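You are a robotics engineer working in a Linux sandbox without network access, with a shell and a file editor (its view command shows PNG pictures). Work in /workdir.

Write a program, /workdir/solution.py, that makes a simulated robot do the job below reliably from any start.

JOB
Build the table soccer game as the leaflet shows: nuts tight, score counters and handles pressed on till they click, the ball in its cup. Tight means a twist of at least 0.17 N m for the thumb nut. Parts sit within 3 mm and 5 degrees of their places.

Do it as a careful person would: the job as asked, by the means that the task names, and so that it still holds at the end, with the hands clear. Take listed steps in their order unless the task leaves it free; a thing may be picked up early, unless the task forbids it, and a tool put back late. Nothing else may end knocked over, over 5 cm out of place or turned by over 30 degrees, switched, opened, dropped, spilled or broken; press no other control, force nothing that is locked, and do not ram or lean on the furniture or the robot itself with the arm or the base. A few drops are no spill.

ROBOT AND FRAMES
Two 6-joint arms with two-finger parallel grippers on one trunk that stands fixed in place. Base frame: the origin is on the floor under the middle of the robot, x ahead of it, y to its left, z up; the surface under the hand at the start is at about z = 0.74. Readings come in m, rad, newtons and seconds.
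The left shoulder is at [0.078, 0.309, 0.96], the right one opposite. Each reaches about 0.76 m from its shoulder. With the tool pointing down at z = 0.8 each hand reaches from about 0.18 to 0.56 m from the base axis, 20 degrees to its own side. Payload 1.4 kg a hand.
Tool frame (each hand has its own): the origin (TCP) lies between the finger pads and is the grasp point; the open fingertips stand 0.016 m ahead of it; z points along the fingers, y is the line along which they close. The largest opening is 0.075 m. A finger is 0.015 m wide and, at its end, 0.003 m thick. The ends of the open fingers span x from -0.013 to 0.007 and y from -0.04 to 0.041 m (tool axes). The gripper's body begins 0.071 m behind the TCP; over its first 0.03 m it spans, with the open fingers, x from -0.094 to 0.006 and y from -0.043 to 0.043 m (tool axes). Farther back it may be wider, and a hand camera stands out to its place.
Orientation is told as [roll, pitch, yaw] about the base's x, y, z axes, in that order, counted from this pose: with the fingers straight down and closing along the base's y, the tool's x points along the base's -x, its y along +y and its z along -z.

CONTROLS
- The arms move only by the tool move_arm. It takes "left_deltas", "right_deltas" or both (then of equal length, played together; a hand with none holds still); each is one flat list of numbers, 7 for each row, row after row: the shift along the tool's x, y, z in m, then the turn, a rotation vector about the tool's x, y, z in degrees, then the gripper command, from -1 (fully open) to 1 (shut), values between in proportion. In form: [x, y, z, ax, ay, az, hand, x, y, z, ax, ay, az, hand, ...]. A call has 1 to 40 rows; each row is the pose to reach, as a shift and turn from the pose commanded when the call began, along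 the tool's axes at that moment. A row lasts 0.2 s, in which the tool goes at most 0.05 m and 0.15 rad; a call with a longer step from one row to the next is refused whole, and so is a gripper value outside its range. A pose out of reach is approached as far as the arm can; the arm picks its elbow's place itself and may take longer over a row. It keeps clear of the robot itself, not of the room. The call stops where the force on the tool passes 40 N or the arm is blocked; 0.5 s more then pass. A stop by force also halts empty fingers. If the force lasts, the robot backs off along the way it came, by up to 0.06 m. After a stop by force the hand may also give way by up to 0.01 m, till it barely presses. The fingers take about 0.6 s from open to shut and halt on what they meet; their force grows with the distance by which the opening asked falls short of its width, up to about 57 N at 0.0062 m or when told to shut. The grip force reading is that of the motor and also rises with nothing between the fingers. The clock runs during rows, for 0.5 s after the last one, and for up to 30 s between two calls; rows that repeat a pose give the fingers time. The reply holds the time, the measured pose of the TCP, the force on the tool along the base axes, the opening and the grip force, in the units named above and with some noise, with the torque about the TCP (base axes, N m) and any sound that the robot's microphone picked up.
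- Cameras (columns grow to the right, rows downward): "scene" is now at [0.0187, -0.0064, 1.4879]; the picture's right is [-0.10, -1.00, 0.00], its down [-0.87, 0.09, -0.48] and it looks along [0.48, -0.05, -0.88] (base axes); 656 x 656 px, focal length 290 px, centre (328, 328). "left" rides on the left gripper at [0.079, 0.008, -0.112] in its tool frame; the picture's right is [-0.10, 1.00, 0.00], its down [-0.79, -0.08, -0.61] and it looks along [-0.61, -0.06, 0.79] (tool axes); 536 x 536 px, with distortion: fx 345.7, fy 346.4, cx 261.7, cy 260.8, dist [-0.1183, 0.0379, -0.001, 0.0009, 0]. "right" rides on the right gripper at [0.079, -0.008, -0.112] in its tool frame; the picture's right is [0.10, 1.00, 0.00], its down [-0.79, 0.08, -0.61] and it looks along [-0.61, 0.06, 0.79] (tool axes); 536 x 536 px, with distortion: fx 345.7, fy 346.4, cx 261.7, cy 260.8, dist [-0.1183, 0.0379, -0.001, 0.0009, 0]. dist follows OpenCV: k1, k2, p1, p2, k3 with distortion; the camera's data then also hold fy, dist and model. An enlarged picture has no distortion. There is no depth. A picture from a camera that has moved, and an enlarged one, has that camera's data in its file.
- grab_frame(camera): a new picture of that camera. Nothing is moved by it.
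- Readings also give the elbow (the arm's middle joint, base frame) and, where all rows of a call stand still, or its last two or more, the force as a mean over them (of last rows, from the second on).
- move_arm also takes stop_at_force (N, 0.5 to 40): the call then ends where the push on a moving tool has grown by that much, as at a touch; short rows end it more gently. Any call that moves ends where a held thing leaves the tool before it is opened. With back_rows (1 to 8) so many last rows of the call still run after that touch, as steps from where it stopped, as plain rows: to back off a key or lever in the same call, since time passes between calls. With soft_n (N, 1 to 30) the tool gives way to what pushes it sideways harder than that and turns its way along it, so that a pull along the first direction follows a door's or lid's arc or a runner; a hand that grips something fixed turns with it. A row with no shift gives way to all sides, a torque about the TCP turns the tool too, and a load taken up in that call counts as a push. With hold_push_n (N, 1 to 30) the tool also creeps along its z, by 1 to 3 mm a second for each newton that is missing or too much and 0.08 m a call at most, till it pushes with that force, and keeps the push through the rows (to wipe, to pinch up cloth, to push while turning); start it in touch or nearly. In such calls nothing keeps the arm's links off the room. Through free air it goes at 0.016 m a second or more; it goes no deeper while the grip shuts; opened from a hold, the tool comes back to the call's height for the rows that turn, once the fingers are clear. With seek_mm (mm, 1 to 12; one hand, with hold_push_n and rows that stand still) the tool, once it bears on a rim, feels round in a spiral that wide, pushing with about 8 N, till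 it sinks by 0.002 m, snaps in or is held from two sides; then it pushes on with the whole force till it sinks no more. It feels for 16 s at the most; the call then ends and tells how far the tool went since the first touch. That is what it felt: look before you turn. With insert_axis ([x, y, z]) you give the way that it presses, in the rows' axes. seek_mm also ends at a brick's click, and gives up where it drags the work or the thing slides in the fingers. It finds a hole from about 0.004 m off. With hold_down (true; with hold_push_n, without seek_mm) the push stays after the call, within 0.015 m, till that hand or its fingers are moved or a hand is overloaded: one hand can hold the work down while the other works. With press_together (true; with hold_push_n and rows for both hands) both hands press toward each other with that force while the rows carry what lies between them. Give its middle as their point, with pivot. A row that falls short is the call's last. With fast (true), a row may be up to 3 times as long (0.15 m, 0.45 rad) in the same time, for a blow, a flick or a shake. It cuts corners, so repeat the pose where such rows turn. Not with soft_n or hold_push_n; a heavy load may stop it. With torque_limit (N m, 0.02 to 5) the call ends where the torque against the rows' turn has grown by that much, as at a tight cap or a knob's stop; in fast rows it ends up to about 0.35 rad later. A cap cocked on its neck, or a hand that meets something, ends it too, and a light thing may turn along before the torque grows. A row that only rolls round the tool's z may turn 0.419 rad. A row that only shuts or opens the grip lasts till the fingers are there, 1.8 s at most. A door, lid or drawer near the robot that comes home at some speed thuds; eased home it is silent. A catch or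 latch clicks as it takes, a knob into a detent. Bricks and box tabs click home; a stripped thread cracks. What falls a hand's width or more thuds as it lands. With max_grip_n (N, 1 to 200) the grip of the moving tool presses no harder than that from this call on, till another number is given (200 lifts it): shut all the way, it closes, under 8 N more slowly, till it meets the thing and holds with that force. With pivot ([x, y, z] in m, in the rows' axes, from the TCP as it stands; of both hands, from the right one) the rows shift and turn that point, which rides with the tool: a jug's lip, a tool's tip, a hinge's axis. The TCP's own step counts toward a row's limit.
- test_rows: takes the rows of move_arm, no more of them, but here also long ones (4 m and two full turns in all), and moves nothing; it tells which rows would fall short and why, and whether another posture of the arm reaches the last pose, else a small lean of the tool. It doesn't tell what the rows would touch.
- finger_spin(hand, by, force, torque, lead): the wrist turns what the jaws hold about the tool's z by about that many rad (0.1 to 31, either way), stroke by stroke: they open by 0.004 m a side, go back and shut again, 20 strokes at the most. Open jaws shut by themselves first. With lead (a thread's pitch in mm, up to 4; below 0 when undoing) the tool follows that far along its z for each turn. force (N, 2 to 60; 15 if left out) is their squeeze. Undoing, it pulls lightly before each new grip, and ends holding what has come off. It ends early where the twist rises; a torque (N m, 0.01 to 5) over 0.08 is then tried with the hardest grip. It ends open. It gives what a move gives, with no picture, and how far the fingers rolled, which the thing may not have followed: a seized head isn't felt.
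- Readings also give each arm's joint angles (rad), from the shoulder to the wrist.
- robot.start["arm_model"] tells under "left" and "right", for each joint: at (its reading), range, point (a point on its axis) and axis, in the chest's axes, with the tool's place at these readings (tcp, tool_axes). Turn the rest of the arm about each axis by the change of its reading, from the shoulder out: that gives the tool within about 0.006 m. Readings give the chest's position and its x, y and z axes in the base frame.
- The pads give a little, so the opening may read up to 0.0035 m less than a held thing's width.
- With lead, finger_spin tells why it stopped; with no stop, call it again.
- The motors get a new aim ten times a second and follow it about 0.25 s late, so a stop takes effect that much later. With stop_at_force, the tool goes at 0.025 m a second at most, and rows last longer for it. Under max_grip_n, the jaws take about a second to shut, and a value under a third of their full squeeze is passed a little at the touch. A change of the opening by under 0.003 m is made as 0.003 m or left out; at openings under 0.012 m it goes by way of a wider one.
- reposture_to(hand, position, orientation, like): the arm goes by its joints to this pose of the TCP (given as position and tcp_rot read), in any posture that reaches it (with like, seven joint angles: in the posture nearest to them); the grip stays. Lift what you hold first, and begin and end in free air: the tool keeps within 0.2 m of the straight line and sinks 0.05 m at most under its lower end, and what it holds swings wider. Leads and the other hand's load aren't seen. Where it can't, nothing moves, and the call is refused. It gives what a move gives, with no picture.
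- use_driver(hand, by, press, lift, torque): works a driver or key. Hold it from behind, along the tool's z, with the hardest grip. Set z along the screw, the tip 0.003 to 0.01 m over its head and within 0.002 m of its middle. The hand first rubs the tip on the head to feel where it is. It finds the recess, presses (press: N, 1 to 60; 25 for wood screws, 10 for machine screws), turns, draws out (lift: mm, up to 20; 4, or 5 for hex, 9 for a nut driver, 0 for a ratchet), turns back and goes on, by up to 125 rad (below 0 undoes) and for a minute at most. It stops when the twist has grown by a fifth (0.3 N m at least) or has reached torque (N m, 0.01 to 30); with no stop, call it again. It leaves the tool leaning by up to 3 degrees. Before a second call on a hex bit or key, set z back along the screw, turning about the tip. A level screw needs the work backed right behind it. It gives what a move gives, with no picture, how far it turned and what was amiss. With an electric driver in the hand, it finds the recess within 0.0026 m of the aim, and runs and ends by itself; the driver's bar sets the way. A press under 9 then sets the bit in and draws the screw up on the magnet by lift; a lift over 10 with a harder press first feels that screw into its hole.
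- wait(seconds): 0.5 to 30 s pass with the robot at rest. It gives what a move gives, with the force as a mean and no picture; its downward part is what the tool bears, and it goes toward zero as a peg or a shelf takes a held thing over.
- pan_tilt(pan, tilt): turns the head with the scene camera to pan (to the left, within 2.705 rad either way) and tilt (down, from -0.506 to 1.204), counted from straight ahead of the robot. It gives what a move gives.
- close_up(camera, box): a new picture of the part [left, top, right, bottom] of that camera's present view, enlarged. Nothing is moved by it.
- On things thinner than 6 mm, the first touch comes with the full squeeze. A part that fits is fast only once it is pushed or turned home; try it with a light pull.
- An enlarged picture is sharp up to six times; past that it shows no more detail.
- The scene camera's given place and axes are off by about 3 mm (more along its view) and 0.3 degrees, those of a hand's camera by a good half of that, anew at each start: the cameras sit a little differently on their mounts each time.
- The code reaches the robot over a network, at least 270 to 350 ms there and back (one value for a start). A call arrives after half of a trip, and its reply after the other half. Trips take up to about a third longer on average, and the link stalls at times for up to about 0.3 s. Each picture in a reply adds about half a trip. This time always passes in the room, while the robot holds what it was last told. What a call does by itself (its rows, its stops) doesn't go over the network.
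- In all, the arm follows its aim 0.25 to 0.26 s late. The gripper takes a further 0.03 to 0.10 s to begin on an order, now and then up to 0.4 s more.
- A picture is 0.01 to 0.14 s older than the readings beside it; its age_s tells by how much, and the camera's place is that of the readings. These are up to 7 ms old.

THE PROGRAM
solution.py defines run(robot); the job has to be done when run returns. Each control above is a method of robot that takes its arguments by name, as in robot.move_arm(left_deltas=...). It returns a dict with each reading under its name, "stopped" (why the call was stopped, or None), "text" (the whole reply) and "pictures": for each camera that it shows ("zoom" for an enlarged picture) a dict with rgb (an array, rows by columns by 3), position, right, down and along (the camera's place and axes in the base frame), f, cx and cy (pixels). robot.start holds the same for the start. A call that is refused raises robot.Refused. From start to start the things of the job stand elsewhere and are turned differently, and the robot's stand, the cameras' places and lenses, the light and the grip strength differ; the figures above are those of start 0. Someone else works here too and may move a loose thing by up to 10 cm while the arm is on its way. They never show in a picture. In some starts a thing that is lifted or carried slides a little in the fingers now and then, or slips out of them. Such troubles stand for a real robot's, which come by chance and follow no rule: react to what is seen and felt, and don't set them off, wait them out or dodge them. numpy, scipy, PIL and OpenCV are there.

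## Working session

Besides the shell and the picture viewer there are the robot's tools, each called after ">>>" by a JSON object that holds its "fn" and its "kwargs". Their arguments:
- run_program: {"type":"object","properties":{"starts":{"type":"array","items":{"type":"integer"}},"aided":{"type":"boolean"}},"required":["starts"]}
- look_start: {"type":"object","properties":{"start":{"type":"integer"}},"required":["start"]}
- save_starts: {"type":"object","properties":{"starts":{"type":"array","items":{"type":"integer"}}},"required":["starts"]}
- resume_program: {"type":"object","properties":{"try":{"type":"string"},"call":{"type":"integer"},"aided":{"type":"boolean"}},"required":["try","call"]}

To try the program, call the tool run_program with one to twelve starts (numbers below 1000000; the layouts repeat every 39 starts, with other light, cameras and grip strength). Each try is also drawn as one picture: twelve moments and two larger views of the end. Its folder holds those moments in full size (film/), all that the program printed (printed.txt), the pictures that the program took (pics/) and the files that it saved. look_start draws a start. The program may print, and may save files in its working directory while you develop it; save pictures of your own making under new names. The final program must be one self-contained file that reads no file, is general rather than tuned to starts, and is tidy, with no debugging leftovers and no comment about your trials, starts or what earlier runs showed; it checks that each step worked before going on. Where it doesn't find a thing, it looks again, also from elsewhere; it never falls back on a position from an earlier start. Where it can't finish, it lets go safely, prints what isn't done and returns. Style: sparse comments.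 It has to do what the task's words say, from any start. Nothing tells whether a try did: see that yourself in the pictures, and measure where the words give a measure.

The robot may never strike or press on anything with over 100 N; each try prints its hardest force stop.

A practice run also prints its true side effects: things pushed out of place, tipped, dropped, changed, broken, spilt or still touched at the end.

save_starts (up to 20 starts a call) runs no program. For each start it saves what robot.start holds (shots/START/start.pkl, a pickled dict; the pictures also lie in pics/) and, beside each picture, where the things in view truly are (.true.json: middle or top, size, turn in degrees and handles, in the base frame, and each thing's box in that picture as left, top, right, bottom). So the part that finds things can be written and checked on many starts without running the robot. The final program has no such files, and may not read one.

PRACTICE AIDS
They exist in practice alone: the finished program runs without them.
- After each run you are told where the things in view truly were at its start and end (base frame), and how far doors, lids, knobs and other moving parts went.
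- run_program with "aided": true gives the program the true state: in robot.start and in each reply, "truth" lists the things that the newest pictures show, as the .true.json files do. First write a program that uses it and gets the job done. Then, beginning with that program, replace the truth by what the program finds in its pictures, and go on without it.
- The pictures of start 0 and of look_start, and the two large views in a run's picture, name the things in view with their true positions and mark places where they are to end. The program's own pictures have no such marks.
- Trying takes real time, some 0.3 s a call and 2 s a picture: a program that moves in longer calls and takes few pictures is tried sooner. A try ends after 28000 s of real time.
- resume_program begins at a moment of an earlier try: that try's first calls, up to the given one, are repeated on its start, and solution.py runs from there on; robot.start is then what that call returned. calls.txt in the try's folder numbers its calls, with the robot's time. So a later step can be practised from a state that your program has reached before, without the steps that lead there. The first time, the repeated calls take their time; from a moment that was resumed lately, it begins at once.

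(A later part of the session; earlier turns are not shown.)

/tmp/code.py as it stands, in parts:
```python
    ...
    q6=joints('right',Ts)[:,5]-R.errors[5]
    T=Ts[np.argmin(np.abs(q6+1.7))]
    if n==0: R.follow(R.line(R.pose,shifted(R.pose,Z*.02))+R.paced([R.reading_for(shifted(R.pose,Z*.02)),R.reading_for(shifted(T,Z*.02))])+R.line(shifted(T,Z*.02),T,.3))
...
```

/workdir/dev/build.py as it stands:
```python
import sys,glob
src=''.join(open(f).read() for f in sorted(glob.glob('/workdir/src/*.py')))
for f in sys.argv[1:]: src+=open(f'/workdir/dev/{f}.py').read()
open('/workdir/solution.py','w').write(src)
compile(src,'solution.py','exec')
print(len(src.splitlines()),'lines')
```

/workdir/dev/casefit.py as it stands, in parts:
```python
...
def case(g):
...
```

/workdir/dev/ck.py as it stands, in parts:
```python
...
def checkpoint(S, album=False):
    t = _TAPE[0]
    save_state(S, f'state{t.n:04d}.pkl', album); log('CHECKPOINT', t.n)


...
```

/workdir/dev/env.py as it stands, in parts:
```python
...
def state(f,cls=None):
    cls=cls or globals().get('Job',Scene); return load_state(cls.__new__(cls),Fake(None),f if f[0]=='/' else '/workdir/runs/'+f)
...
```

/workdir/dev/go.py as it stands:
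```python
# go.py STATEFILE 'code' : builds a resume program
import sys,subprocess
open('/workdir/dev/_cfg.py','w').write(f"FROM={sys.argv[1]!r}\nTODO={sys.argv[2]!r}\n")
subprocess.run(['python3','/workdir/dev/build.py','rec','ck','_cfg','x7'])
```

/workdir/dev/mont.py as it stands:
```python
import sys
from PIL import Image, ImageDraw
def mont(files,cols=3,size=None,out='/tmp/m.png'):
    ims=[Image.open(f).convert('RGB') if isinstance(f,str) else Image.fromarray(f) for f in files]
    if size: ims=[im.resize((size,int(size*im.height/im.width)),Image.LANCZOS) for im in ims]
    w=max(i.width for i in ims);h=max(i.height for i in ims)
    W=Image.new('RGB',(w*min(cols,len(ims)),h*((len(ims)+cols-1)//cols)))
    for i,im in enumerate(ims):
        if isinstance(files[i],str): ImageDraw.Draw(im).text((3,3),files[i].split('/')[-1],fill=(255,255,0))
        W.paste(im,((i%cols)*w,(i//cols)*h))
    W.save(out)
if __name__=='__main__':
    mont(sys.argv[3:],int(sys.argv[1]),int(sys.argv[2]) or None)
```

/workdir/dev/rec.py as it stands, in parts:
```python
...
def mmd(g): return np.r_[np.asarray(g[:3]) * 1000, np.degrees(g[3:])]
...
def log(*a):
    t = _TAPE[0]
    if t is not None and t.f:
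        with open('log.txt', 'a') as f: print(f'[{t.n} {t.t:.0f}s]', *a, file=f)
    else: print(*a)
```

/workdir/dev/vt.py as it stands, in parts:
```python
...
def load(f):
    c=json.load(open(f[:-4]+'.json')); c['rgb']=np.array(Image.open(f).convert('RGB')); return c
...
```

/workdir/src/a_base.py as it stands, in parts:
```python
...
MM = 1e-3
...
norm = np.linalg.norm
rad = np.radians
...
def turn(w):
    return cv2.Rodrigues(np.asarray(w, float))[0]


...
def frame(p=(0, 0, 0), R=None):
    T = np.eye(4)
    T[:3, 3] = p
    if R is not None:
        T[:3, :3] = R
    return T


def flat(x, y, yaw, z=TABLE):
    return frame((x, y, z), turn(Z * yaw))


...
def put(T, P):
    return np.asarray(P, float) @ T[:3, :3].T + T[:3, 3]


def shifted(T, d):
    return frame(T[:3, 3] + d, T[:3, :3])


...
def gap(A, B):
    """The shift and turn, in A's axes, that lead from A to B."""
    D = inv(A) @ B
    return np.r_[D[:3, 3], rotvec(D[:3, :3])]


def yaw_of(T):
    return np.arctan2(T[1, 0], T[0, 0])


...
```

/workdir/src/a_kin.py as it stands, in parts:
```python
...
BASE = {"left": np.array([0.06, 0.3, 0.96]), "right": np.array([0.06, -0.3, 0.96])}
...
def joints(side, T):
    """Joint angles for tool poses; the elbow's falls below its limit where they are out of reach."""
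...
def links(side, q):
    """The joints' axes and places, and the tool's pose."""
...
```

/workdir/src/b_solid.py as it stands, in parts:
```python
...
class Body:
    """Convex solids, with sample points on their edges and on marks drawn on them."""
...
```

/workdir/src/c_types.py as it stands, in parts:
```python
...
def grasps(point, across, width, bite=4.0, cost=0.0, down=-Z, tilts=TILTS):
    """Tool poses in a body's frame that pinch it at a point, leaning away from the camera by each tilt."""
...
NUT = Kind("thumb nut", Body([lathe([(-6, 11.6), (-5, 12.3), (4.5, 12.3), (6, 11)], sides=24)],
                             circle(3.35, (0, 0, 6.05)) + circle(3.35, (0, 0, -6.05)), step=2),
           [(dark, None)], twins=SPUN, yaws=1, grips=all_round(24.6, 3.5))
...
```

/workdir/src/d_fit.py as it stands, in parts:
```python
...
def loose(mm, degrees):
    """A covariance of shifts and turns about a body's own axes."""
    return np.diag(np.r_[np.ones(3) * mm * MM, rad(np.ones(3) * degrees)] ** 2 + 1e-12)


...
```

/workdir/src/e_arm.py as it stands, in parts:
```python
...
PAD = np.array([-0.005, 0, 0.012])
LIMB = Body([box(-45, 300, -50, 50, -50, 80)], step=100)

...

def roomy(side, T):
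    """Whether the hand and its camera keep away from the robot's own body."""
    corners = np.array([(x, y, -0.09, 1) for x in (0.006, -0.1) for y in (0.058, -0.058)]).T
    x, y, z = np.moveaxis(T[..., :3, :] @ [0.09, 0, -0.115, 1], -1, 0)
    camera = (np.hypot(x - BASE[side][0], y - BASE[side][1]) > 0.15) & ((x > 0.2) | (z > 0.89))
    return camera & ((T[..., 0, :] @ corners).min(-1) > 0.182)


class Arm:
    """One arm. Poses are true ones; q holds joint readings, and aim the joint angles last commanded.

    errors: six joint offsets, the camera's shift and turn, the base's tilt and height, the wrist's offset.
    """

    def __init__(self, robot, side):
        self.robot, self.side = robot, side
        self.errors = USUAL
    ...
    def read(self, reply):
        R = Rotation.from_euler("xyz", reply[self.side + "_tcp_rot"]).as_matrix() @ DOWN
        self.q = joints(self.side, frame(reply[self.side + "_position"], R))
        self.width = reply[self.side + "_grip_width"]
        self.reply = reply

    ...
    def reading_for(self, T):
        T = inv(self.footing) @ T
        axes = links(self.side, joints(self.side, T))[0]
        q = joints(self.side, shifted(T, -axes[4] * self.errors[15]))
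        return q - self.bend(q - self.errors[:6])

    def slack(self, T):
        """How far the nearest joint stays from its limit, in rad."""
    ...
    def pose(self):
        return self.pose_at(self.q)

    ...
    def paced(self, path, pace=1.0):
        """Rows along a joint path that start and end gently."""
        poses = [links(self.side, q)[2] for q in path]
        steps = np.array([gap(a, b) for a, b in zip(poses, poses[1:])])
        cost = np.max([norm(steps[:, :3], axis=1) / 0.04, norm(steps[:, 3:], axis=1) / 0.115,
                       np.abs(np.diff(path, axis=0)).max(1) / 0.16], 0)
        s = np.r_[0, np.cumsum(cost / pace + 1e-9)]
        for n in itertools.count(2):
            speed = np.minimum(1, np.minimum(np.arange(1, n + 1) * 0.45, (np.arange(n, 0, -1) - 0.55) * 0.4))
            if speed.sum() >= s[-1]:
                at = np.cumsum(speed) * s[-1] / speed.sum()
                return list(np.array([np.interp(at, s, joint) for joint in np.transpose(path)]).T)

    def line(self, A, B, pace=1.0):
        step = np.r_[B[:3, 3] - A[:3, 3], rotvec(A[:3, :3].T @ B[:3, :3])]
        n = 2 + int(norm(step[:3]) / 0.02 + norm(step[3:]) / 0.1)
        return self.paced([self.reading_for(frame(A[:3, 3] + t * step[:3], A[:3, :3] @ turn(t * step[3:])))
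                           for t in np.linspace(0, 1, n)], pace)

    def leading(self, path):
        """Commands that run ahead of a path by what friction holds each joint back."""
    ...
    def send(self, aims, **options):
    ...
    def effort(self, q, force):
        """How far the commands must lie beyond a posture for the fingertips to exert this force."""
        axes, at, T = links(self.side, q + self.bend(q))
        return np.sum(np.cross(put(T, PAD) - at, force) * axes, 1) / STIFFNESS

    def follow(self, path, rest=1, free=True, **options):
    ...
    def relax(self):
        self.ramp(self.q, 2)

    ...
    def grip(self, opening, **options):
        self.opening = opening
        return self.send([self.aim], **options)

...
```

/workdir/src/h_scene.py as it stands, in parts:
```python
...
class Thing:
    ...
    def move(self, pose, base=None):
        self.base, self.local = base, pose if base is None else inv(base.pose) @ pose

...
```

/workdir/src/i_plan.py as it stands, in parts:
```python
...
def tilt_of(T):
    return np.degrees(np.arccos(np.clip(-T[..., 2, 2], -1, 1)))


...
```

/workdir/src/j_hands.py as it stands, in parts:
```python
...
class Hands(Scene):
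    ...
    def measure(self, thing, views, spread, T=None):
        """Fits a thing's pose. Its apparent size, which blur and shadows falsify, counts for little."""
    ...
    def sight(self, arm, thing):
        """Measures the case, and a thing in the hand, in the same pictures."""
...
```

```bash
cd /workdir && grep -v "fit " runs/025_start8/log.txt | cut -c1-200
```

```text
[421 826s]    lag [-0.18 -0.26  0.7  -0.33  0.03 -0.66] z 20.69663225020424 xy [ 1.15 -1.51] Tz 0.03 J6 -55.0
[422 828s]    lag [-0.15 -0.26  0.77  0.01  0.04 -0.46] z 20.798110409832038 xy [ 1.6  -1.73] Tz 0.07 J6 -79.0
[423 830s]    lag [ 0.1  -0.59  1.31 -0.05  0.02 -0.85] z 20.615074871566662 xy [ 1.3  -0.27] Tz 0.03 J6 -103.0
[427 832s] nut [ -0.14  -0.4    6.62  -0.48   1.27 121.04]
[428 836s] start miss [-0.86  1.16 -1.17 -0.26  0.06  0.01]
[430 839s] width 0.0242 11.5
[431 841s] ['right hand out of reach, approached as far as the arm can: row 4 (row 4: joint 6 at its end (1 is at the shoulder); short by 0.0 m and 0.087 rad)']
[431 841s]    lag [0. 0. 0. 0. 0. 0.] z 22.60850811657189 xy [-2.06  2.96] Tz 0.0 J6 -117.0
[431 841s] REFUSED move_arm row 1 steps farther than a row can; nothing moved
[431 841s] Traceback (most recent call last):
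  File "solution.py", line 1888, in run
    exec(TODO, dict(globals(), S=S, L=S.left, R=S.right, robot=robot))
    ~~~~^^^^^^^^^^^^^^^^^^^^^^^^^^^^^^^^^^^^^^^^^^^^^^^^^^^^^^^^^^^^^^
  File "<string>", line 26, in <module>
  File "<string>", line 9, in stroke
  File "solution.py", line 796, in send
    self.read(self.robot.move_arm(**{self.side + "_deltas": self.rows(aims[i:i + 40])}, **options))
              ~~~~~~~~~~~~~~~~~~~^^^^^^^^^^^^^^^^^^^^^^^^^^^^^^^^^^^^^^^^^^^^^^^^^^^^^^^^^^^^^^^^^
  File "solution.py", line 1811, in call
    r = getattr(s.r, name)(**k)
           ~~~~~~~~~~~~^^
Refused: row 1 steps farther than a row can; nothing moved
```

```bash
cd /workdir && sed -i 's/np.abs(q6+1.7)/np.abs(q6-1.7)/' /tmp/code.py && python3 dev/go.py 024_start8/state0420.pkl "$(cat /tmp/code.py)"; cat > dev/lg.sh <<'EOF'
#!/bin/bash
# lg.sh [run] [width] : log of the newest (or given) run without the fits
d=$(ls -d /workdir/runs/${1}*_start* | tail -1); echo $d; grep -v "  fit " $d/log.txt | cut -c1-${2:-170}
EOF
chmod +x dev/lg.sh
```

```text
1890 lines
```

>>> {"fn": "resume_program", "kwargs": {"try": "024_start8", "call": 420}}

```text
start 8: the program ran to its end; ended at 834 s after 8 calls; force stops 0; side effects: none; picture: runs/026_start8/film.png
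truly, at the start (base frame, m): soccer game case middle [0.468, -0.149, 0.781], turned -88.0 degrees; red defense rod middle [0.456, 0.432, 0.776], turned -137.0 degrees; blue attack rod middle [0.484, 0.347, 0.776], turned -137.0 degrees; red attack rod middle [0.442, 0.475, 0.776], turned -137.0 degrees; blue defense rod middle [0.47, 0.39, 0.776], turned -137.0 degrees; goal middle [0.253, -0.159, 0.76], turned 83.0 degrees; side rail middle [0.435, 0.175, 0.746], turned -106.0 degrees; goal middle [0.528, -0.34, 0.76], turned 35.0 degrees; side rail middle [0.45, -0.435, 0.746], turned 83.0 degrees; small ball middle [0.34, -0.353, 0.751], turned -102.0 degrees; rod handle middle [0.285, 0.057, 0.75], turned -159.0 degrees; thumb nut middle [0.559, 0.001, 0.746], turned -71.0 degrees; rod handle middle [0.34, 0.075, 0.75], turned 0.0 degrees; thumb nut middle [0.344, -0.001, 0.746], turned -173.0 degrees; rod handle middle [0.404, 0.043, 0.75], turned -163.0 degrees; thumb nut middle [0.243, 0.141, 0.746], turned 106.0 degrees
truly, at the end (base frame, m): soccer game case middle [0.359, -0.152, 0.781], turned -79.0 degrees; red defense rod middle [0.26, -0.155, 0.785], turned -169.0 degrees; blue attack rod middle [0.329, -0.173, 0.785], turned 11.0 degrees; red attack rod middle [0.392, -0.133, 0.785], turned 11.0 degrees; blue defense rod middle [0.458, -0.136, 0.785], turned -169.0 degrees; goal middle [0.204, -0.182, 0.779], turned 101.0 degrees; side rail middle [0.376, -0.239, 0.804], turned 101.0 degrees; goal middle [0.511, -0.122, 0.774], turned -79.0 degrees; side rail middle [0.344, -0.064, 0.804], turned 101.0 degrees; small ball middle [0.34, -0.353, 0.751], turned -102.0 degrees; rod handle middle [0.285, 0.057, 0.75], turned -159.0 degrees;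 thumb nut middle [0.559, 0.001, 0.746], turned -71.0 degrees; rod handle middle [0.34, 0.075, 0.75], turned 0.0 degrees; thumb nut middle [0.506, -0.214, 0.822], turned -43.0 degrees; rod handle middle [0.404, 0.043, 0.75], turned -163.0 degrees; thumb nut middle [0.243, 0.141, 0.746], turned 106.0 degrees
aims + aims[-1:] * rest, **options)
  File "solution.py", line 796, in send
    self.read(self.robot.move_arm(**{self.side + "_deltas": self.rows(aims[i:i + 40])}, **options))
              ~~~~~~~~~~~~~~~~~~~^^^^^^^^^^^^^^^^^^^^^^^^^^^^^^^^^^^^^^^^^^^^^^^^^^^^^^^^^^^^^^^^^
  File "solution.py", line 1811, in call
    r = getattr(s.r, name)(**k)
           ~~~~~~~~~~~~^^
Refused: row 5 steps farther than a row can; nothing moved
```

```bash
cd /workdir && dev/lg.sh
```

```text
/workdir/runs/026_start8
[421 826s]    lag [-0.16 -0.3   0.74 -0.36 -0.01 -0.63] z 20.602493165264633 xy [ 1.16 -1.51] Tz 0.07 J6 -55.0
[422 828s]    lag [-0.17 -0.22  0.7   0.16  0.07 -0.68] z 20.787405883499808 xy [ 1.79 -1.75] Tz 0.04 J6 -78.0
[423 830s]    lag [ 0.04 -0.49  1.15  0.11  0.05 -0.68] z 20.709701123083903 xy [1.39 0.14] Tz 0.07 J6 -103.0
[427 832s] nut [ -0.08  -0.13   7.03  -0.52   1.28 120.92]
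[427 832s] REFUSED move_arm row 5 steps farther than a row can; nothing moved
[427 832s] Traceback (most recent call last):
  File "solution.py", line 1888, in run
    exec(TODO, dict(globals(), S=S, L=S.left, R=S.right, robot=robot))
    ~~~~^^^^^^^^^^^^^^^^^^^^^^^^^^^^^^^^^^^^^^^^^^^^^^^^^^^^^^^^^^^^^^
  File "<string>", line 22, in <module>
  File "solution.py", line 823, in follow
    done = self.send(aims + aims[-1:] * rest, **options)
  File "solution.py", line 796, in send
    self.read(self.robot.move_arm(**{self.side + "_deltas": self.rows(aims[i:i + 40])}, **options))
              ~~~~~~~~~~~~~~~~~~~^^^^^^^^^^^^^^^^^^^^^^^^^^^^^^^^^^^^^^^^^^^^^^^^^^^^^^^^^^^^^^^^^
  File "solution.py", line 1811, in call
    r = getattr(s.r, name)(**k)
           ~~~~~~~~~~~~^^
Refused: row 5 steps farther than a row can; nothing moved
```

```bash
cd /workdir && python3 - <<'EOF'
p='src/e_arm.py'; s=open(p).read()
s=s.replace('''        poses = [links(self.side, q)[2] for q in path]
        steps = np.array([gap(a, b)''','''        path = [q for a, b in zip(path, path[1:]) for q in np.linspace(a, b, int(np.abs(b - a).max() / 0.2) + 1, False)] + [path[-1]]
        poses = [links(self.side, q)[2] for q in path]
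        steps = np.array([gap(a, b)''')
open(p,'w').write(s)
EOF
python3 dev/go.py 024_start8/state0420.pkl "$(cat /tmp/code.py)"
```

```text
1891 lines
```

>>> {"fn": "resume_program", "kwargs": {"try": "024_start8", "call": 420}}

```text
start 8: the program ran to its end; ended at 850 s after 13 calls; force stops 0; side effects: kicker nut1 is still touched; picture: runs/027_start8/film.png
truly, at the start (base frame, m): soccer game case middle [0.468, -0.149, 0.781], turned -88.0 degrees; red defense rod middle [0.456, 0.432, 0.776], turned -137.0 degrees; blue attack rod middle [0.484, 0.347, 0.776], turned -137.0 degrees; red attack rod middle [0.442, 0.475, 0.776], turned -137.0 degrees; blue defense rod middle [0.47, 0.39, 0.776], turned -137.0 degrees; goal middle [0.253, -0.159, 0.76], turned 83.0 degrees; side rail middle [0.435, 0.175, 0.746], turned -106.0 degrees; goal middle [0.528, -0.34, 0.76], turned 35.0 degrees; side rail middle [0.45, -0.435, 0.746], turned 83.0 degrees; small ball middle [0.34, -0.353, 0.751], turned -102.0 degrees; rod handle middle [0.285, 0.057, 0.75], turned -159.0 degrees; thumb nut middle [0.559, 0.001, 0.746], turned -71.0 degrees; rod handle middle [0.34, 0.075, 0.75], turned 0.0 degrees; thumb nut middle [0.344, -0.001, 0.746], turned -173.0 degrees; rod handle middle [0.404, 0.043, 0.75], turned -163.0 degrees; thumb nut middle [0.243, 0.141, 0.746], turned 106.0 degrees
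truly, at the end (base frame, m): soccer game case middle [0.359, -0.152, 0.781], turned -79.0 degrees; red defense rod middle [0.26, -0.155, 0.785], turned 10.0 degrees; blue attack rod middle [0.329, -0.173, 0.785], turned -169.0 degrees; red attack rod middle [0.392, -0.133, 0.785], turned -169.0 degrees; blue defense rod middle [0.458, -0.136, 0.785], turned 11.0 degrees; goal middle [0.204, -0.182, 0.779], turned 101.0 degrees; side rail middle [0.376, -0.239, 0.804], turned 101.0 degrees; goal middle [0.511, -0.122, 0.774], turned -79.0 degrees; side rail middle [0.344, -0.064, 0.804], turned 101.0 degrees; small ball middle [0.34, -0.353, 0.751], turned -102.0 degrees; rod handle middle [0.285, 0.057, 0.75], turned -159.0 degrees; thumb nut middle [0.559, 0.001, 0.746], turned -71.0 degrees; rod handle middle [0.34, 0.075, 0.75], turned 0.0 degrees; thumb nut middle [0.506, -0.214, 0.822], turned -100.0 degrees; rod handle middle [0.404, 0.043, 0.75], turned -163.0 degrees; thumb nut middle [0.243, 0.141, 0.746], turned 106.0 degrees
 File "<string>", line 9, in stroke
  File "solution.py", line 797, in send
    self.read(self.robot.move_arm(**{self.side + "_deltas": self.rows(aims[i:i + 40])}, **options))
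              ~~~~~~~~~~~~~~~~~~~^^^^^^^^^^^^^^^^^^^^^^^^^^^^^^^^^^^^^^^^^^^^^^^^^^^^^^^^^^^^^^^^^
  File "solution.py", line 1812, in call
    r = getattr(s.r, name)(**k)
           ~~~~~~~~~~~~^^
Refused: row 1 steps farther than a row can; nothing moved
```

```bash
cd /workdir && dev/lg.sh
```

```text
/workdir/runs/027_start8
[421 826s]    lag [-0.16 -0.3   0.74 -0.36 -0.01 -0.63] z 20.602493165264633 xy [ 1.16 -1.51] Tz 0.07 J6 -55.0
[422 828s]    lag [-0.14 -0.31  0.86 -0.04  0.04 -0.48] z 20.79621582617608 xy [ 1.79 -1.84] Tz 0.04 J6 -79.0
[423 830s]    lag [ 0.07 -0.27  0.7   0.45  0.07 -0.43] z 20.414818785074786 xy [ 1.09 -0.24] Tz 0.07 J6 -103.0
[427 832s] nut [ -0.15  -0.41   6.63  -0.62   1.24 120.64]
[429 844s] start miss [-0.53 -0.17 -1.71  0.05 -0.14 -0.13]
[431 846s] width 0.0244 12.2
[432 849s] ['right hand out of reach, approached as far as the arm can: row 11 (row 11: joint 4 at its end (1 is at the shoulder); short by 0.004 m and 0.07 rad)']
[432 849s]    lag [0. 0. 0. 0. 0. 0.] z 21.627210246906724 xy [-0.39 -1.75] Tz 0.03 J6 41.0
[432 849s] REFUSED move_arm row 1 steps farther than a row can; nothing moved
[432 849s] Traceback (most recent call last):
  File "solution.py", line 1889, in run
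    exec(TODO, dict(globals(), S=S, L=S.left, R=S.right, robot=robot))
    ~~~~^^^^^^^^^^^^^^^^^^^^^^^^^^^^^^^^^^^^^^^^^^^^^^^^^^^^^^^^^^^^^^
  File "<string>", line 26, in <module>
  File "<string>", line 9, in stroke
  File "solution.py", line 797, in send
    self.read(self.robot.move_arm(**{self.side + "_deltas": self.rows(aims[i:i + 40])}, **options))
              ~~~~~~~~~~~~~~~~~~~^^^^^^^^^^^^^^^^^^^^^^^^^^^^^^^^^^^^^^^^^^^^^^^^^^^^^^^^^^^^^^^^^
  File "solution.py", line 1812, in call
    r = getattr(s.r, name)(**k)
           ~~~~~~~~~~~~^^
Refused: row 1 steps farther than a row can; nothing moved
```

```bash
cd /workdir/dev && cat > t.py <<'EOF'
from env import *
S=state('024_start8/state0420.pkl'); R=S.right
def longest(arm,c,tilt):
    G=grasps((0,0,0),Y,24.6,3.5,tilts=(tilt,))[0][0]
    a=rad(np.arange(0,360,3)); Ts=np.array([flat(c[0],c[1],x,c[2])@G for x in a])
    ok=(arm.slack(Ts)>0.05)&roomy(arm.side,Ts); run=best=0
    for k in np.r_[ok,ok]: run=(run+1)*k; best=max(best,run)
    return best*3
print('err',np.degrees(R.errors[:6]))
for cx,cy,yaw in ((.362,-.153,10),(.385,-.17,20),(.385,-.22,15),(.39,-.3,0),(.375,-.12,30)):
    print(cx,cy,yaw)
    for x,y in ((-132,89),(-132,-89),(132,89),(132,-89)):
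        c=put(flat(cx,cy,rad(yaw)),np.array([x,y,80])*MM)
        print('  ',x,y,round(norm((c-BASE['right'])[:2])*1000),[longest(R,c,t) for t in (-10,-5,0,5,10,15,20)],[longest(S.left,c,t) for t in (0,7,15,22)])
EOF
OMP_NUM_THREADS=1 python3 t.py
```

```text
err [-1.08  0.23 -0.58 -0.24  2.89  4.04]
0.362 -0.153 10
   -132 89 263 [np.int64(15), np.int64(33), np.int64(51), np.int64(69), np.int64(81), np.int64(99), np.int64(111)] [np.int64(51), np.int64(75), np.int64(84), np.int64(69)]
   -132 -89 191 [np.int64(54), np.int64(54), np.int64(54), np.int64(57), np.int64(60), np.int64(66), np.int64(75)] [0, 0, 0, 0]
   132 89 490 [np.int64(231), np.int64(237), np.int64(81), np.int64(63), np.int64(54), np.int64(48), np.int64(48)] [0, np.int64(12), np.int64(21), np.int64(21)]
   132 -89 455 [np.int64(231), np.int64(237), np.int64(240), np.int64(243), np.int64(81), np.int64(69), np.int64(63)] [0, 0, 0, 0]
0.385 -0.17 20
   -132 89 240 [np.int64(42), np.int64(54), np.int64(72), np.int64(105), np.int64(123), np.int64(135), np.int64(141)] [np.int64(87), np.int64(78), np.int64(57), np.int64(51)]
   -132 -89 231 [np.int64(87), np.int64(93), np.int64(102), np.int64(114), np.int64(249), np.int64(243), np.int64(237)] [0, 0, 0, 0]
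   132 89 492 [np.int64(231), np.int64(237), np.int64(75), np.int64(60), np.int64(51), np.int64(48), np.int64(48)] [0, np.int64(12), np.int64(21), np.int64(21)]
   132 -89 488 [np.int64(231), np.int64(237), np.int64(84), np.int64(66), np.int64(54), np.int64(48), np.int64(48)] [0, 0, 0, 0]
0.385 -0.22 15
   -132 89 219 [np.int64(30), np.int64(39), np.int64(54), np.int64(69), np.int64(90), np.int64(147), np.int64(159)] [np.int64(60), np.int64(45), np.int64(39), np.int64(36)]
   -132 -89 224 [np.int64(84), np.int64(90), np.int64(99), np.int64(105), np.int64(231), np.int64(225), np.int64(225)] [0, 0, 0, 0]
   132 89 474 [np.int64(231), np.int64(234), np.int64(240), np.int64(81), np.int64(66), np.int64(57), np.int64(51)] [0, 0, 0, 0]
   132 -89 476 [np.int64(234), np.int64(234), np.int64(240), np.int64(78), np.int64(66), np.int64(57), np.int64(51)] [0, 0, 0, 0]
0.39 -0.3 0
   -132 89 217 [np.int64(72), np.int64(78), np.int64(87), np.int64(96), np.int64(105), np.int64(201), np.int64(195)] [0, np.int64(3), np.int64(12), np.int64(15)]
   -132 -89 217 [np.int64(81), np.int64(87), np.int64(90), np.int64(96), np.int64(105), np.int64(201), np.int64(195)] [0, 0, 0, 0]
   132 89 470 [np.int64(231), np.int64(237), np.int64(237), np.int64(87), np.int64(69), np.int64(60), np.int64(57)] [0, 0, 0, 0]
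   132 -89 470 [np.int64(231), np.int64(234), np.int64(240), np.int64(84), np.int64(69), np.int64(60), np.int64(57)] [0, 0, 0, 0]
0.375 -0.12 30
   -132 89 247 [np.int64(15), np.int64(33), np.int64(51), np.int64(69), np.int64(81), np.int64(93), np.int64(105)] [np.int64(51), np.int64(75), np.int64(66), np.int64(63)]
   -132 -89 248 [np.int64(99), np.int64(108), np.int64(249), np.int64(255), np.int64(261), np.int64(255), np.int64(252)] [0, 0, 0, 0]
   132 89 502 [np.int64(231), np.int64(99), np.int64(57), np.int64(48), np.int64(45), np.int64(42), np.int64(39)] [np.int64(240), np.int64(69), np.int64(54), np.int64(48)]
   132 -89 503 [np.int64(231), np.int64(96), np.int64(57), np.int64(51), np.int64(45), np.int64(42), np.int64(39)] [0, 0, 0, 0]
```

```bash
cd /workdir/dev && cat > t.py <<'EOF'
from env import *
D=pickle.load(open('/tmp/D.pkl','rb'))
S=[d[0] for d in D if d[3]]; Ts=np.array([a for s,a,b,k in D if k])
pts=np.array([(x,s*y,z) for x,y,z in((-5,43,16),(4,55,-25),(-52,55,-25),(5,60,-50),(-100,55,-50),(-90,35,-130),(95,20,-105)) for s in(1,-1)])*MM
P=np.einsum('nij,kj->nki',Ts[:,:3,:3],pts)+Ts[:,None,:3,3]
cam=P[:,-2:].mean(1); d=np.array([np.hypot(*(c-BASE[s])[:2]) for c,s in zip(cam,S)])
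for top in (.87,.88,.89,.9):
  for slope in (1,3):
    m=(P[...,0]+slope*np.maximum(P[...,2]-top,0)).min(1); k=(d>.11)&(abs(Ts[:,1,3])<.38)
    print(top,slope,np.percentile(m[k]*1000,[0,5,25,50,75,90,95,99,100]).round())
m=(P[...,0]+3*np.maximum(P[...,2]-.89,0)).min(1); k=m>.18
print(np.c_[m[k],d[k],cam[k],tilt_of(Ts[k])/1000].round(3)*1000)
EOF
OMP_NUM_THREADS=1 python3 t.py | head -40
```

```text
0.87 1 [ 70. 110. 155. 165. 169. 173. 176. 178. 183.]
0.87 3 [ 70. 119. 161. 166. 169. 173. 176. 178. 183.]
0.88 1 [ 70. 103. 148. 162. 169. 173. 175. 178. 183.]
0.88 3 [ 70. 108. 159. 165. 169. 173. 176. 178. 183.]
0.89 1 [ 68.  98. 143. 160. 168. 172. 174. 178. 183.]
0.89 3 [ 70. 103. 152. 163. 169. 173. 176. 178. 183.]
0.9 1 [ 58.  91. 134. 159. 168. 172. 174. 178. 183.]
0.9 3 [ 70.  98. 144. 161. 168. 172. 174. 178. 183.]
[[ 183.  466.  341.   72.  897.   42.]
 [ 200.   74.  124. -263.  975.    0.]
 [ 182.   77.  126. -341.  935.    0.]
 [ 209.   74.  132. -282.  975.    0.]
 [ 180.  369.  191.   45.  807.   35.]
 [ 205.   68.  128. -302.  968.    4.]
 [ 200.   74.  107. -242.  971.    2.]
 [ 198.   67.  126. -313.  975.    0.]
 [ 181.  252.  182.  -80.  801.   29.]
 [ 189.   68.  119. -332.  975.    0.]
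 [ 219.   73.  133. -300.  935.    0.]
 [ 191.   78.  133.  326.  935.    0.]
 [ 197.   77.  123.  256.  939.    2.]
 [ 184.   75.  125.  262.  975.    0.]
 [ 190.   74.  134.  299.  935.    0.]
 [ 216.   74.  134.  297.  935.    0.]]
```

```bash
cd /workdir && python3 - <<'EOF'
p='src/e_arm.py'; s=open(p).read()
a=s.index('def roomy'); b=s.index('class Arm')
s=s[:a]+'''def roomy(side, T):
    """Whether the hand and its camera keep away from the plate and the column that carry the arm."""
    P = T[..., :3, :] @ HULL.T
    plate = P[..., 0, :] + 3 * np.maximum(P[..., 2, :] - 0.88, 0)
    return (plate.min(-1) > 0.184) & (norm(P[..., :2, -2:].mean(-1) - BASE[side][:2], axis=-1) > 0.105)


'''+s[b:]
s=s.replace('''LIMB = Body(''','''HULL = np.array([(x * MM, s * y * MM, z * MM, 1) for x, y, z in ((-5, 43, 16), (4, 55, -25), (-52, 55, -25), (5, 60, -50),
                                                                 (-100, 55, -50), (-90, 35, -130), (95, 20, -105)) for s in (1, -1)])
LIMB = Body(''')
open(p,'w').write(s)
EOF
cat > /tmp/code.py <<'EOF'
thing=[t for t in S.things if t.base is R][0]
local=frame(np.array([132,-89,76])*MM)
c=put(S.case.pose,local[:3,3])
def spin(T,a,about): return frame(about)@frame(R=turn(Z*a))@frame(-about)@T
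def stroke(T,a,push,parts=3):
    for k in range(parts):
        path=R.paced([R.reading_for(spin(T,t,c)) for t in np.linspace(a*k/parts,a*(k+1)/parts,9)],1.0)
        aims=[x+R.effort(q,-Z*push) for x,q in zip(R.leading(path),path)]
        ok=R.send(aims+aims[-1:])
        log('   lag',np.degrees(R.aim-R.q),'z %.1f'%((R.pose[2,3]-c[2])*1000),'xy',(R.pose[:2,3]-spin(T,a*(k+1)/parts,c)[:2,3])*1000,'Tz',R.reply['right_ft_torque'][2],'J6',np.degrees(R.q[5]).round(),R.width)
def height():
    views=S.sight(R,thing); f=S.measure(thing,views[::-1],loose([1,1,3],[1,1,0])); thing.move(f.pose,S.case); log('nut',mmd(gap(S.case.pose@local,f.pose))[:3])
    return f.pose[2,3]
stroke(R.pose,-1.3,3,1)
thing.move(thing.pose,S.case); R.relax(); R.grip(.042); z=height()
G=[g for g in grasps((0,0,0),Y,24.6,2.5,tilts=(-7,))][0][0]
for n in range(9):
    c=put(S.case.pose,local[:3,3])
    Ts=np.array([flat(c[0],c[1],a,z)@G for a in rad(np.arange(0,360,5))])
    q6=joints('right',Ts)[:,5]-R.errors[5]
    T=Ts[np.argmin(np.abs(q6-1.8))]
    if n==0: R.follow(R.line(R.pose,shifted(R.pose,Z*.02))+R.paced([R.reading_for(shifted(R.pose,Z*.02)),R.reading_for(shifted(T,Z*.02))])+R.line(shifted(T,Z*.02),T,.3))
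    else: R.follow(R.paced([R.q]+[R.reading_for(spin(T,t,c)) for t in np.linspace(-3.5,0,20)]))
    log('start miss',mmd(gap(T,R.pose)))
    R.opening=0; R.send([(R.aim+R.q)/2],max_grip_n=10); R.grip(0); log('width',R.width,R.reply['right_grasp_force'])
    stroke(T,-3.6,1)
    R.relax(); R.grip(.042); z=height()
checkpoint(S)
EOF
python3 dev/go.py 024_start8/state0420.pkl "$(cat /tmp/code.py)"
```

```text
1892 lines
```

>>> {"fn": "resume_program", "kwargs": {"try": "024_start8", "call": 420}}

```text
start 8: the program ran to its end; ended at 1055 s after 96 calls; force stops 0; side effects: none; picture: runs/028_start8/film.png
truly, at the start (base frame, m): soccer game case middle [0.468, -0.149, 0.781], turned -88.0 degrees; red defense rod middle [0.456, 0.432, 0.776], turned -137.0 degrees; blue attack rod middle [0.484, 0.347, 0.776], turned -137.0 degrees; red attack rod middle [0.442, 0.475, 0.776], turned -137.0 degrees; blue defense rod middle [0.47, 0.39, 0.776], turned -137.0 degrees; goal middle [0.253, -0.159, 0.76], turned 83.0 degrees; side rail middle [0.435, 0.175, 0.746], turned -106.0 degrees; goal middle [0.528, -0.34, 0.76], turned 35.0 degrees; side rail middle [0.45, -0.435, 0.746], turned 83.0 degrees; small ball middle [0.34, -0.353, 0.751], turned -102.0 degrees; rod handle middle [0.285, 0.057, 0.75], turned -159.0 degrees; thumb nut middle [0.559, 0.001, 0.746], turned -71.0 degrees; rod handle middle [0.34, 0.075, 0.75], turned 0.0 degrees; thumb nut middle [0.344, -0.001, 0.746], turned -173.0 degrees; rod handle middle [0.404, 0.043, 0.75], turned -163.0 degrees; thumb nut middle [0.243, 0.141, 0.746], turned 106.0 degrees
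truly, at the end (base frame, m): soccer game case middle [0.358, -0.153, 0.781], turned -80.0 degrees; red defense rod middle [0.259, -0.155, 0.785], turned -170.0 degrees; blue attack rod middle [0.329, -0.173, 0.785], turned 11.0 degrees; red attack rod middle [0.391, -0.134, 0.785], turned 10.0 degrees; blue defense rod middle [0.458, -0.137, 0.785], turned -169.0 degrees; goal middle [0.203, -0.181, 0.779], turned 100.0 degrees; side rail middle [0.375, -0.239, 0.804], turned 100.0 degrees; goal middle [0.511, -0.124, 0.774], turned -79.0 degrees; side rail middle [0.344, -0.065, 0.804], turned 100.0 degrees; small ball middle [0.34, -0.353, 0.751], turned -102.0 degrees; rod handle middle [0.285, 0.057, 0.75], turned -159.0 degrees; thumb nut middle [0.559, 0.001, 0.746], turned -71.0 degrees; rod handle middle [0.34, 0.075, 0.75], turned 0.0 degrees; thumb nut middle [0.505, -0.216, 0.817], turned -86.0 degrees; rod handle middle [0.404, 0.043, 0.75], turned -163.0 degrees; thumb nut middle [0.243, 0.141, 0.746], turned 106.0 degrees
```

```bash
cd /workdir && dev/lg.sh
```

```text
/workdir/runs/028_start8
[421 827s]    lag [ 0.01 -0.41  0.97  0.3   0.12 -0.53] z 20.5 xy [1.49 0.14] Tz 0.06 J6 -103.0 0.0242
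[425 830s] nut [-0.09 -0.15  6.94]
[427 841s] start miss [-0.54 -0.48 -2.28  0.06 -0.09 -0.21]
[429 843s] width 0.0244 7.9
[430 847s]    lag [-0.16  0.58  0.38 -1.    0.15 -0.59] z 20.8 xy [ 0.24 -1.54] Tz -0.01 J6 35.0 0.0244
[431 850s]    lag [-0.15 -0.19  0.05  0.67 -0.01 -0.66] z 20.9 xy [-0.04 -1.85] Tz 0.05 J6 -31.0 0.0244
[432 854s]    lag [-0.21 -0.34  0.29  0.65  0.09 -0.48] z 20.6 xy [ 0.2  -1.59] Tz 0.03 J6 -99.0 0.0244
[436 856s] nut [-0.11 -0.03  6.09]
[437 865s] start miss [ 1.13  1.19  1.27 -0.29 -0.01  0.26]
[439 867s] width 0.0242 11.8
[440 871s]    lag [-0.13  0.85 -0.72  0.29 -0.17 -0.88] z 17.2 xy [ 0.62 -0.82] Tz 0.05 J6 35.0 0.0242
[441 874s]    lag [-0.16 -0.89  0.6   0.5  -0.01 -0.86] z 17.4 xy [ 0.73 -1.66] Tz 0.02 J6 -30.0 0.0239
[442 878s]    lag [-0.1  -1.01  0.75  0.32  0.06 -0.73] z 17.1 xy [-0.02 -2.28] Tz 0.01 J6 -98.0 0.0239
[446 880s] nut [-0.13  0.02  5.65]
[447 890s] start miss [ 0.41  1.15  1.73 -0.16 -0.33  0.02]
[449 892s] width 0.0237 17.1
[450 895s]    lag [-0.21  0.43 -0.06 -0.42 -0.23 -0.77] z 16.4 xy [-0.06 -0.35] Tz 0.08 J6 35.0 0.0237
[451 899s]    lag [-0.21 -0.87  0.39  0.59 -0.34 -1.1 ] z 16.8 xy [ 0.08 -0.79] Tz -0.01 J6 -30.0 0.0237
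[452 902s]    lag [-0.1  -1.01  0.63  0.45 -0.46 -0.8 ] z 16.8 xy [-0.07 -0.93] Tz 0.05 J6 -98.0 0.0237
[456 905s] nut [-0.12  0.1   5.09]
[457 914s] start miss [ 1.06  2.18  1.03 -0.28  0.05  0.32]
[459 917s] width 0.0244 11.8
[460 920s]    lag [-0.14  0.82 -0.64 -0.03 -0.21 -1.  ] z 16.3 xy [-0.35 -0.97] Tz 0.0 J6 36.0 0.0244
[461 924s]    lag [-0.26 -0.74  0.12  0.57 -0.2  -0.7 ] z 16.5 xy [-0.53 -0.51] Tz 0.06 J6 -30.0 0.0244
[462 928s]    lag [-0.26 -0.95  0.45  0.4  -0.36 -0.34] z 16.3 xy [-0.48  0.15] Tz 0.07 J6 -98.0 0.0244
[466 930s] nut [-0.12  0.23  4.58]
[467 939s] start miss [-0.16 -0.07  0.04  0.   -0.21  0.13]
[469 941s] width 0.0247 6.1
[470 945s]    lag [-0.17  0.63 -0.16 -0.15 -0.41 -0.67] z 16.3 xy [0.83 0.18] Tz 0.03 J6 35.0 0.0242
[471 949s]    lag [-0.25 -0.94  0.71  0.35 -0.01 -0.66] z 16.8 xy [ 1.23 -0.96] Tz 0.04 J6 -30.0 0.0242
[472 952s]    lag [-0.15 -0.91  0.59  0.26 -0.04 -0.68] z 16.5 xy [-0.21 -1.87] Tz 0.02 J6 -98.0 0.0242
[476 955s] nut [-0.09  0.36  4.15]
[477 964s] start miss [ 0.77  0.52  0.26 -0.   -0.04  0.19]
[479 966s] width 0.0234 12.2
[480 970s]    lag [-0.13  0.71 -0.16 -0.41 -0.27 -1.13] z 16.6 xy [ 0.38 -0.97] Tz 0.05 J6 36.0 0.0234
[481 974s]    lag [-0.19 -0.83  0.58  0.22 -0.32 -0.83] z 16.9 xy [ 0.2  -0.82] Tz 0.06 J6 -30.0 0.0234
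[482 977s]    lag [-0.14 -0.66  0.27  0.67 -0.24 -1.15] z 16.8 xy [-0.07 -1.18] Tz 0.03 J6 -98.0 0.0234
[486 980s] nut [-0.19  0.41  3.83]
[487 988s] start miss [ 0.82  0.33 -1.06  0.23 -0.08  0.18]
[489 991s] width 0.0239 13.4
[490 994s]    lag [-0.2   1.   -0.45 -0.2  -0.2  -0.82] z 17.3 xy [ 0.13 -0.56] Tz 0.04 J6 36.0 0.0239
[491 998s]    lag [-0.21 -0.67  0.64  0.06 -0.14 -0.75] z 17.7 xy [ 0.24 -1.2 ] Tz 0.03 J6 -30.0 0.0239
[492 1002s]    lag [-0.12 -0.61  0.42  0.3  -0.34 -0.51] z 17.2 xy [-0.2  -1.32] Tz 0.0 J6 -98.0 0.0239
[496 1004s] nut [-0.13  0.43  3.36]
[497 1013s] start miss [ 1.1   1.95  0.01 -0.23  0.    0.15]
[499 1016s] width 0.0242 11.8
[500 1020s]    lag [-0.1   0.83 -0.29 -0.55 -0.28 -0.94] z 16.3 xy [-0.68 -1.3 ] Tz 0.03 J6 36.0 0.0242
[501 1023s]    lag [-0.21 -0.69  0.52 -0.14 -0.43 -0.5 ] z 16.7 xy [-0.96 -0.24] Tz 0.06 J6 -31.0 0.0242
[502 1027s]    lag [-0.22 -0.7   0.46  0.29 -0.37 -0.81] z 16.3 xy [-0.22 -0.31] Tz 0.04 J6 -98.0 0.0242
[506 1029s] nut [-0.15  0.39  2.78]
[507 1038s] start miss [ 1.4  -0.5   0.15  0.18  0.08  0.41]
[509 1041s] width 0.0239 11.8
[510 1045s]    lag [-0.11  0.98 -0.75  0.12 -0.15 -0.73] z 14.8 xy [-0.03 -1.28] Tz 0.01 J6 35.0 0.0237
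[511 1048s]    lag [-0.18 -0.64  0.2   0.46 -0.29 -0.72] z 15.2 xy [-0.3 -0.9] Tz 0.03 J6 -30.0 0.0237
[512 1052s]    lag [-0.2  -0.91  0.65  0.4  -0.41 -0.95] z 15.0 xy [ 0.35 -0.28] Tz 0.02 J6 -98.0 0.0234
[516 1054s] nut [-0.16  0.4   2.21]
[516 1054s] CHECKPOINT 516
```

```bash
cd /workdir && cat > /tmp/code.py <<'EOF'
thing=[t for t in S.things if t.kind is NUT and t.base is S.case][0]
local=frame(np.array([132,-89,76])*MM)
c=put(S.case.pose,local[:3,3])
def spin(T,a,about): return frame(about)@frame(R=turn(Z*a))@frame(-about)@T
def stroke(T,a,push,parts=3,pace=1.0,**o):
    for k in range(parts):
        path=R.paced([R.reading_for(spin(T,t,c)) for t in np.linspace(a*k/parts,a*(k+1)/parts,9)],pace)
        aims=[x+R.effort(q,-Z*push) for x,q in zip(R.leading(path),path)]
        ok=R.send(aims+aims[-1:],**o)
        log('   lag',np.degrees(R.aim-R.q),'z %.1f'%((R.pose[2,3]-c[2])*1000),'xy',(R.pose[:2,3]-spin(T,a*(k+1)/parts,c)[:2,3])*1000,'Tz',R.reply['right_ft_torque'][2],'J6',np.degrees(R.q[5]).round(1),R.width)
        if k and abs(R.aim[5]-R.q[5])>rad(7): break
def height():
    views=S.sight(R,thing); f=S.measure(thing,views[::-1],loose([1,1,3],[1,1,0])); thing.move(f.pose,S.case); log('nut',mmd(gap(S.case.pose@local,f.pose))[:3],'case',S.case.pose[:2,3]*1000,np.degrees(yaw_of(S.case.pose)))
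    return f.pose[2,3]
z=c[2]+.001
G=[g for g in grasps((0,0,0),Y,24.6,2.5,tilts=(-7,))][0][0]
for n in range(5):
    c=put(S.case.pose,local[:3,3])
    Ts=np.array([flat(c[0],c[1],a,z)@G for a in rad(np.arange(0,360,5))])
    q6=joints('right',Ts)[:,5]-R.errors[5]
    T=Ts[np.argmin(np.abs(q6-1.8))]
    R.follow(R.paced([R.q]+[R.reading_for(spin(T,t,c)) for t in np.linspace(-3.5,0,20)],2.4),fast=True)
    log('start miss',mmd(gap(T,R.pose)))
    R.opening=0; R.send([(R.aim+R.q)/2],max_grip_n=10 if n<4 else 57); R.grip(0); log('width',R.width,R.reply['right_grasp_force'])
    if n<4: stroke(T,-3.6,0,*((1,2.4) if n<1 else (3,1)),fast=n<1)
    else: checkpoint(S); stroke(T,-.7,0,20)
    R.relax(); R.grip(.042); height()
checkpoint(S)
EOF
python3 dev/go.py 028_start8/state0516.pkl "$(cat /tmp/code.py)"
```

```text
1892 lines
```

>>> {"fn": "resume_program", "kwargs": {"try": "028_start8", "call": 516}}

```text
start 8: the program ran to its end; ended at 1171 s after 65 calls; force stops 0; side effects: none; picture: runs/029_start8/film.png
truly, at the start (base frame, m): soccer game case middle [0.468, -0.149, 0.781], turned -88.0 degrees; red defense rod middle [0.456, 0.432, 0.776], turned -137.0 degrees; blue attack rod middle [0.484, 0.347, 0.776], turned -137.0 degrees; red attack rod middle [0.442, 0.475, 0.776], turned -137.0 degrees; blue defense rod middle [0.47, 0.39, 0.776], turned -137.0 degrees; goal middle [0.253, -0.159, 0.76], turned 83.0 degrees; side rail middle [0.435, 0.175, 0.746], turned -106.0 degrees; goal middle [0.528, -0.34, 0.76], turned 35.0 degrees; side rail middle [0.45, -0.435, 0.746], turned 83.0 degrees; small ball middle [0.34, -0.353, 0.751], turned -102.0 degrees; rod handle middle [0.285, 0.057, 0.75], turned -159.0 degrees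; thumb nut middle [0.559, 0.001, 0.746], turned -71.0 degrees; rod handle middle [0.34, 0.075, 0.75], turned 0.0 degrees; thumb nut middle [0.344, -0.001, 0.746], turned -173.0 degrees; rod handle middle [0.404, 0.043, 0.75], turned -163.0 degrees; thumb nut middle [0.243, 0.141, 0.746], turned 106.0 degrees
truly, at the end (base frame, m): soccer game case middle [0.358, -0.153, 0.781], turned -80.0 degrees; red defense rod middle [0.259, -0.155, 0.785], turned -170.0 degrees; blue attack rod middle [0.328, -0.173, 0.785], turned -170.0 degrees; red attack rod middle [0.391, -0.134, 0.785], turned 10.0 degrees; blue defense rod middle [0.458, -0.138, 0.785], turned 10.0 degrees; goal middle [0.202, -0.181, 0.779], turned 100.0 degrees; side rail middle [0.374, -0.24, 0.804], turned 100.0 degrees; goal middle [0.51, -0.125, 0.774], turned -79.0 degrees; side rail middle [0.344, -0.065, 0.804], turned 100.0 degrees; small ball middle [0.34, -0.353, 0.751], turned -102.0 degrees; rod handle middle [0.285, 0.057, 0.75], turned -159.0 degrees; thumb nut middle [0.559, 0.001, 0.746], turned -71.0 degrees; rod handle middle [0.34, 0.075, 0.75], turned 0.0 degrees; thumb nut middle [0.504, -0.218, 0.816], turned 6.0 degrees; rod handle middle [0.404, 0.043, 0.75], turned -163.0 degrees; thumb nut middle [0.243, 0.141, 0.746], turned 106.0 degrees
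```

```bash
cd /workdir && dev/lg.sh
```

```text
/workdir/runs/029_start8
[517 1059s] start miss [ 1.06  0.33  0.23 -0.2  -0.22  0.2 ]
[519 1062s] width 0.0242 11.1
[520 1066s]    lag [-0.14 -1.07  0.17  0.48 -0.63 -0.71] z 13.4 xy [-0.53  0.1 ] Tz 0.07 J6 -97.9 0.0242
[524 1069s] nut [-0.17  0.38  1.74] case [ 362.69 -153.91] 9.688235906649297
[525 1074s] start miss [ 1.43  0.7  -0.43 -0.09 -0.05  0.31]
[527 1076s] width 0.0244 11.7
[528 1080s]    lag [-0.32  0.6  -0.54 -0.16 -0.33 -1.61] z 14.1 xy [0.61 0.24] Tz 0.12 J6 36.5 0.0242
[529 1084s]    lag [-0.32 -0.86  0.17  0.67 -0.06 -1.53] z 14.6 xy [ 1.02 -0.86] Tz 0.14 J6 -29.4 0.0242
[530 1087s]    lag [-0.02 -0.74  0.03  0.63  0.16 -1.8 ] z 14.9 xy [-0.28 -3.2 ] Tz 0.15 J6 -96.8 0.0242
[534 1090s] nut [-0.11  0.36  1.71] case [ 362.49 -153.18] 9.705441327027014
[535 1095s] start miss [ 2.05  0.16 -1.2   0.14  0.19  0.59]
[537 1098s] width 0.0242 12.2
[538 1101s]    lag [-0.41  0.4   0.14 -0.42 -0.26 -1.23] z 15.3 xy [2.21 1.48] Tz 0.08 J6 36.0 0.0242
[539 1105s]    lag [-0.15 -0.87  0.51  0.46 -0.13 -1.64] z 15.7 xy [ 1.74 -1.78] Tz 0.16 J6 -29.4 0.0242
[540 1108s]    lag [ 0.03 -0.71  0.17  0.52  0.14 -1.74] z 15.3 xy [-0.16 -3.41] Tz 0.16 J6 -97.0 0.0242
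[544 1111s] nut [-0.13  0.35  1.73] case [ 362.06 -153.25] 9.696013573348337
[545 1116s] start miss [ 2.22 -0.4   0.64  0.29  0.04  0.12]
[547 1119s] width 0.0244 12.0
[548 1122s]    lag [-0.4   0.39 -0.27  0.36 -0.55 -1.38] z 13.4 xy [3.28 2.37] Tz 0.15 J6 36.2 0.0242
[549 1126s]    lag [-0.29 -0.89  0.15  0.91  0.18 -1.33] z 14.2 xy [ 1.47 -1.46] Tz 0.16 J6 -29.7 0.0242
[550 1130s]    lag [-0.1  -0.79  0.14  0.59  0.47 -1.38] z 14.8 xy [-0.22 -3.48] Tz 0.15 J6 -97.3 0.0242
[554 1132s] nut [-0.1   0.36  1.7 ] case [ 362.29 -153.6 ] 9.665707062879264
[555 1137s] start miss [ 1.36  0.02 -0.54  0.12  0.03  0.19]
[557 1140s] width 0.0239 56.5
[557 1140s] CHECKPOINT 557
[558 1141s]    lag [ 0.21 -0.57 -0.49 -0.31 -0.2  -1.58] z 14.4 xy [0.36 0.42] Tz 0.14 J6 102.8 0.0239
[559 1142s]    lag [ 0.12  0.64 -0.57 -0.31  0.32 -1.81] z 13.8 xy [-0.04  0.93] Tz 0.31 J6 101.0 0.0239
[560 1144s]    lag [-0.08  0.43 -0.26 -0.57  0.19 -2.03] z 13.6 xy [ 0.67 -0.6 ] Tz 0.25 J6 99.1 0.0239
[561 1145s]    lag [ 0.19 -1.07 -0.45 -0.57 -0.31 -2.33] z 14.4 xy [0.15 0.61] Tz 0.34 J6 97.4 0.0239
[562 1147s]    lag [ 0.14  0.6  -0.5  -0.53  0.36 -2.58] z 13.9 xy [0.15 0.79] Tz 0.38 J6 95.6 0.0239
[563 1148s]    lag [-0.09  0.56 -0.61 -0.44  0.33 -2.64] z 13.7 xy [ 0.36 -0.96] Tz 0.38 J6 93.7 0.0239
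[564 1149s]    lag [ 0.18  0.43 -0.28 -0.78  0.23 -2.81] z 13.5 xy [0.06 0.81] Tz 0.43 J6 91.8 0.0239
[565 1151s]    lag [-0.07 -1.07 -0.5  -0.6  -0.19 -3.08] z 14.3 xy [ 0.74 -1.55] Tz 0.44 J6 90.0 0.0239
[566 1152s]    lag [ 0.26  0.65 -0.62 -0.56  0.2  -3.62] z 13.7 xy [0.35 0.33] Tz 0.5 J6 88.6 0.0239
[567 1154s]    lag [ 0.21  0.61 -0.54 -0.66 -0.24 -3.69] z 13.8 xy [0.43 0.06] Tz 0.52 J6 86.6 0.0239
[568 1155s]    lag [ 0.19  0.7  -0.69 -0.57  0.27 -4.08] z 13.7 xy [0.33 0.51] Tz 0.55 J6 85.0 0.0239
[569 1156s]    lag [-0.05  0.69 -0.7  -0.56 -0.28 -4.08] z 13.8 xy [ 0.72 -1.69] Tz 0.6 J6 83.0 0.0239
[570 1158s]    lag [ 0.17  0.83 -0.98 -0.37 -0.25 -4.29] z 13.7 xy [0.21 0.15] Tz 0.66 J6 81.2 0.0239
[571 1159s]    lag [-0.09  0.47 -0.31 -0.96 -0.16 -4.23] z 13.8 xy [ 0.79 -1.68] Tz 0.63 J6 79.1 0.0239
[572 1160s]    lag [ 0.15 -1.13 -0.36 -1.07  0.27 -4.7 ] z 14.4 xy [0.28 0.37] Tz 0.7 J6 77.6 0.0239
[573 1162s]    lag [-0.09 -1.08 -0.44 -0.88 -0.19 -4.69] z 14.5 xy [ 0.56 -2.06] Tz 0.71 J6 75.6 0.0239
[574 1163s]    lag [ 0.16  0.51 -0.45 -1.    0.44 -4.31] z 13.5 xy [-0.26 -0.49] Tz 0.61 J6 73.2 0.0239
[575 1165s]    lag [-0.11 -1.21 -0.3  -1.2   0.47 -4.81] z 14.2 xy [ 0.41 -2.3 ] Tz 0.68 J6 71.7 0.0239
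[576 1166s]    lag [ 0.04 -0.96  0.26 -0.8   0.53 -4.69] z 14.1 xy [-0.32 -0.02] Tz 0.65 J6 69.6 0.0237
[577 1168s]    lag [-0.18  0.37 -0.1  -1.24  0.44 -3.94] z 13.8 xy [-0.06 -1.71] Tz 0.63 J6 66.8 0.0234
[581 1170s] nut [-0.03  0.13  0.66] case [ 361.96 -153.47] 9.557320874293522
[581 1170s] CHECKPOINT 581
```

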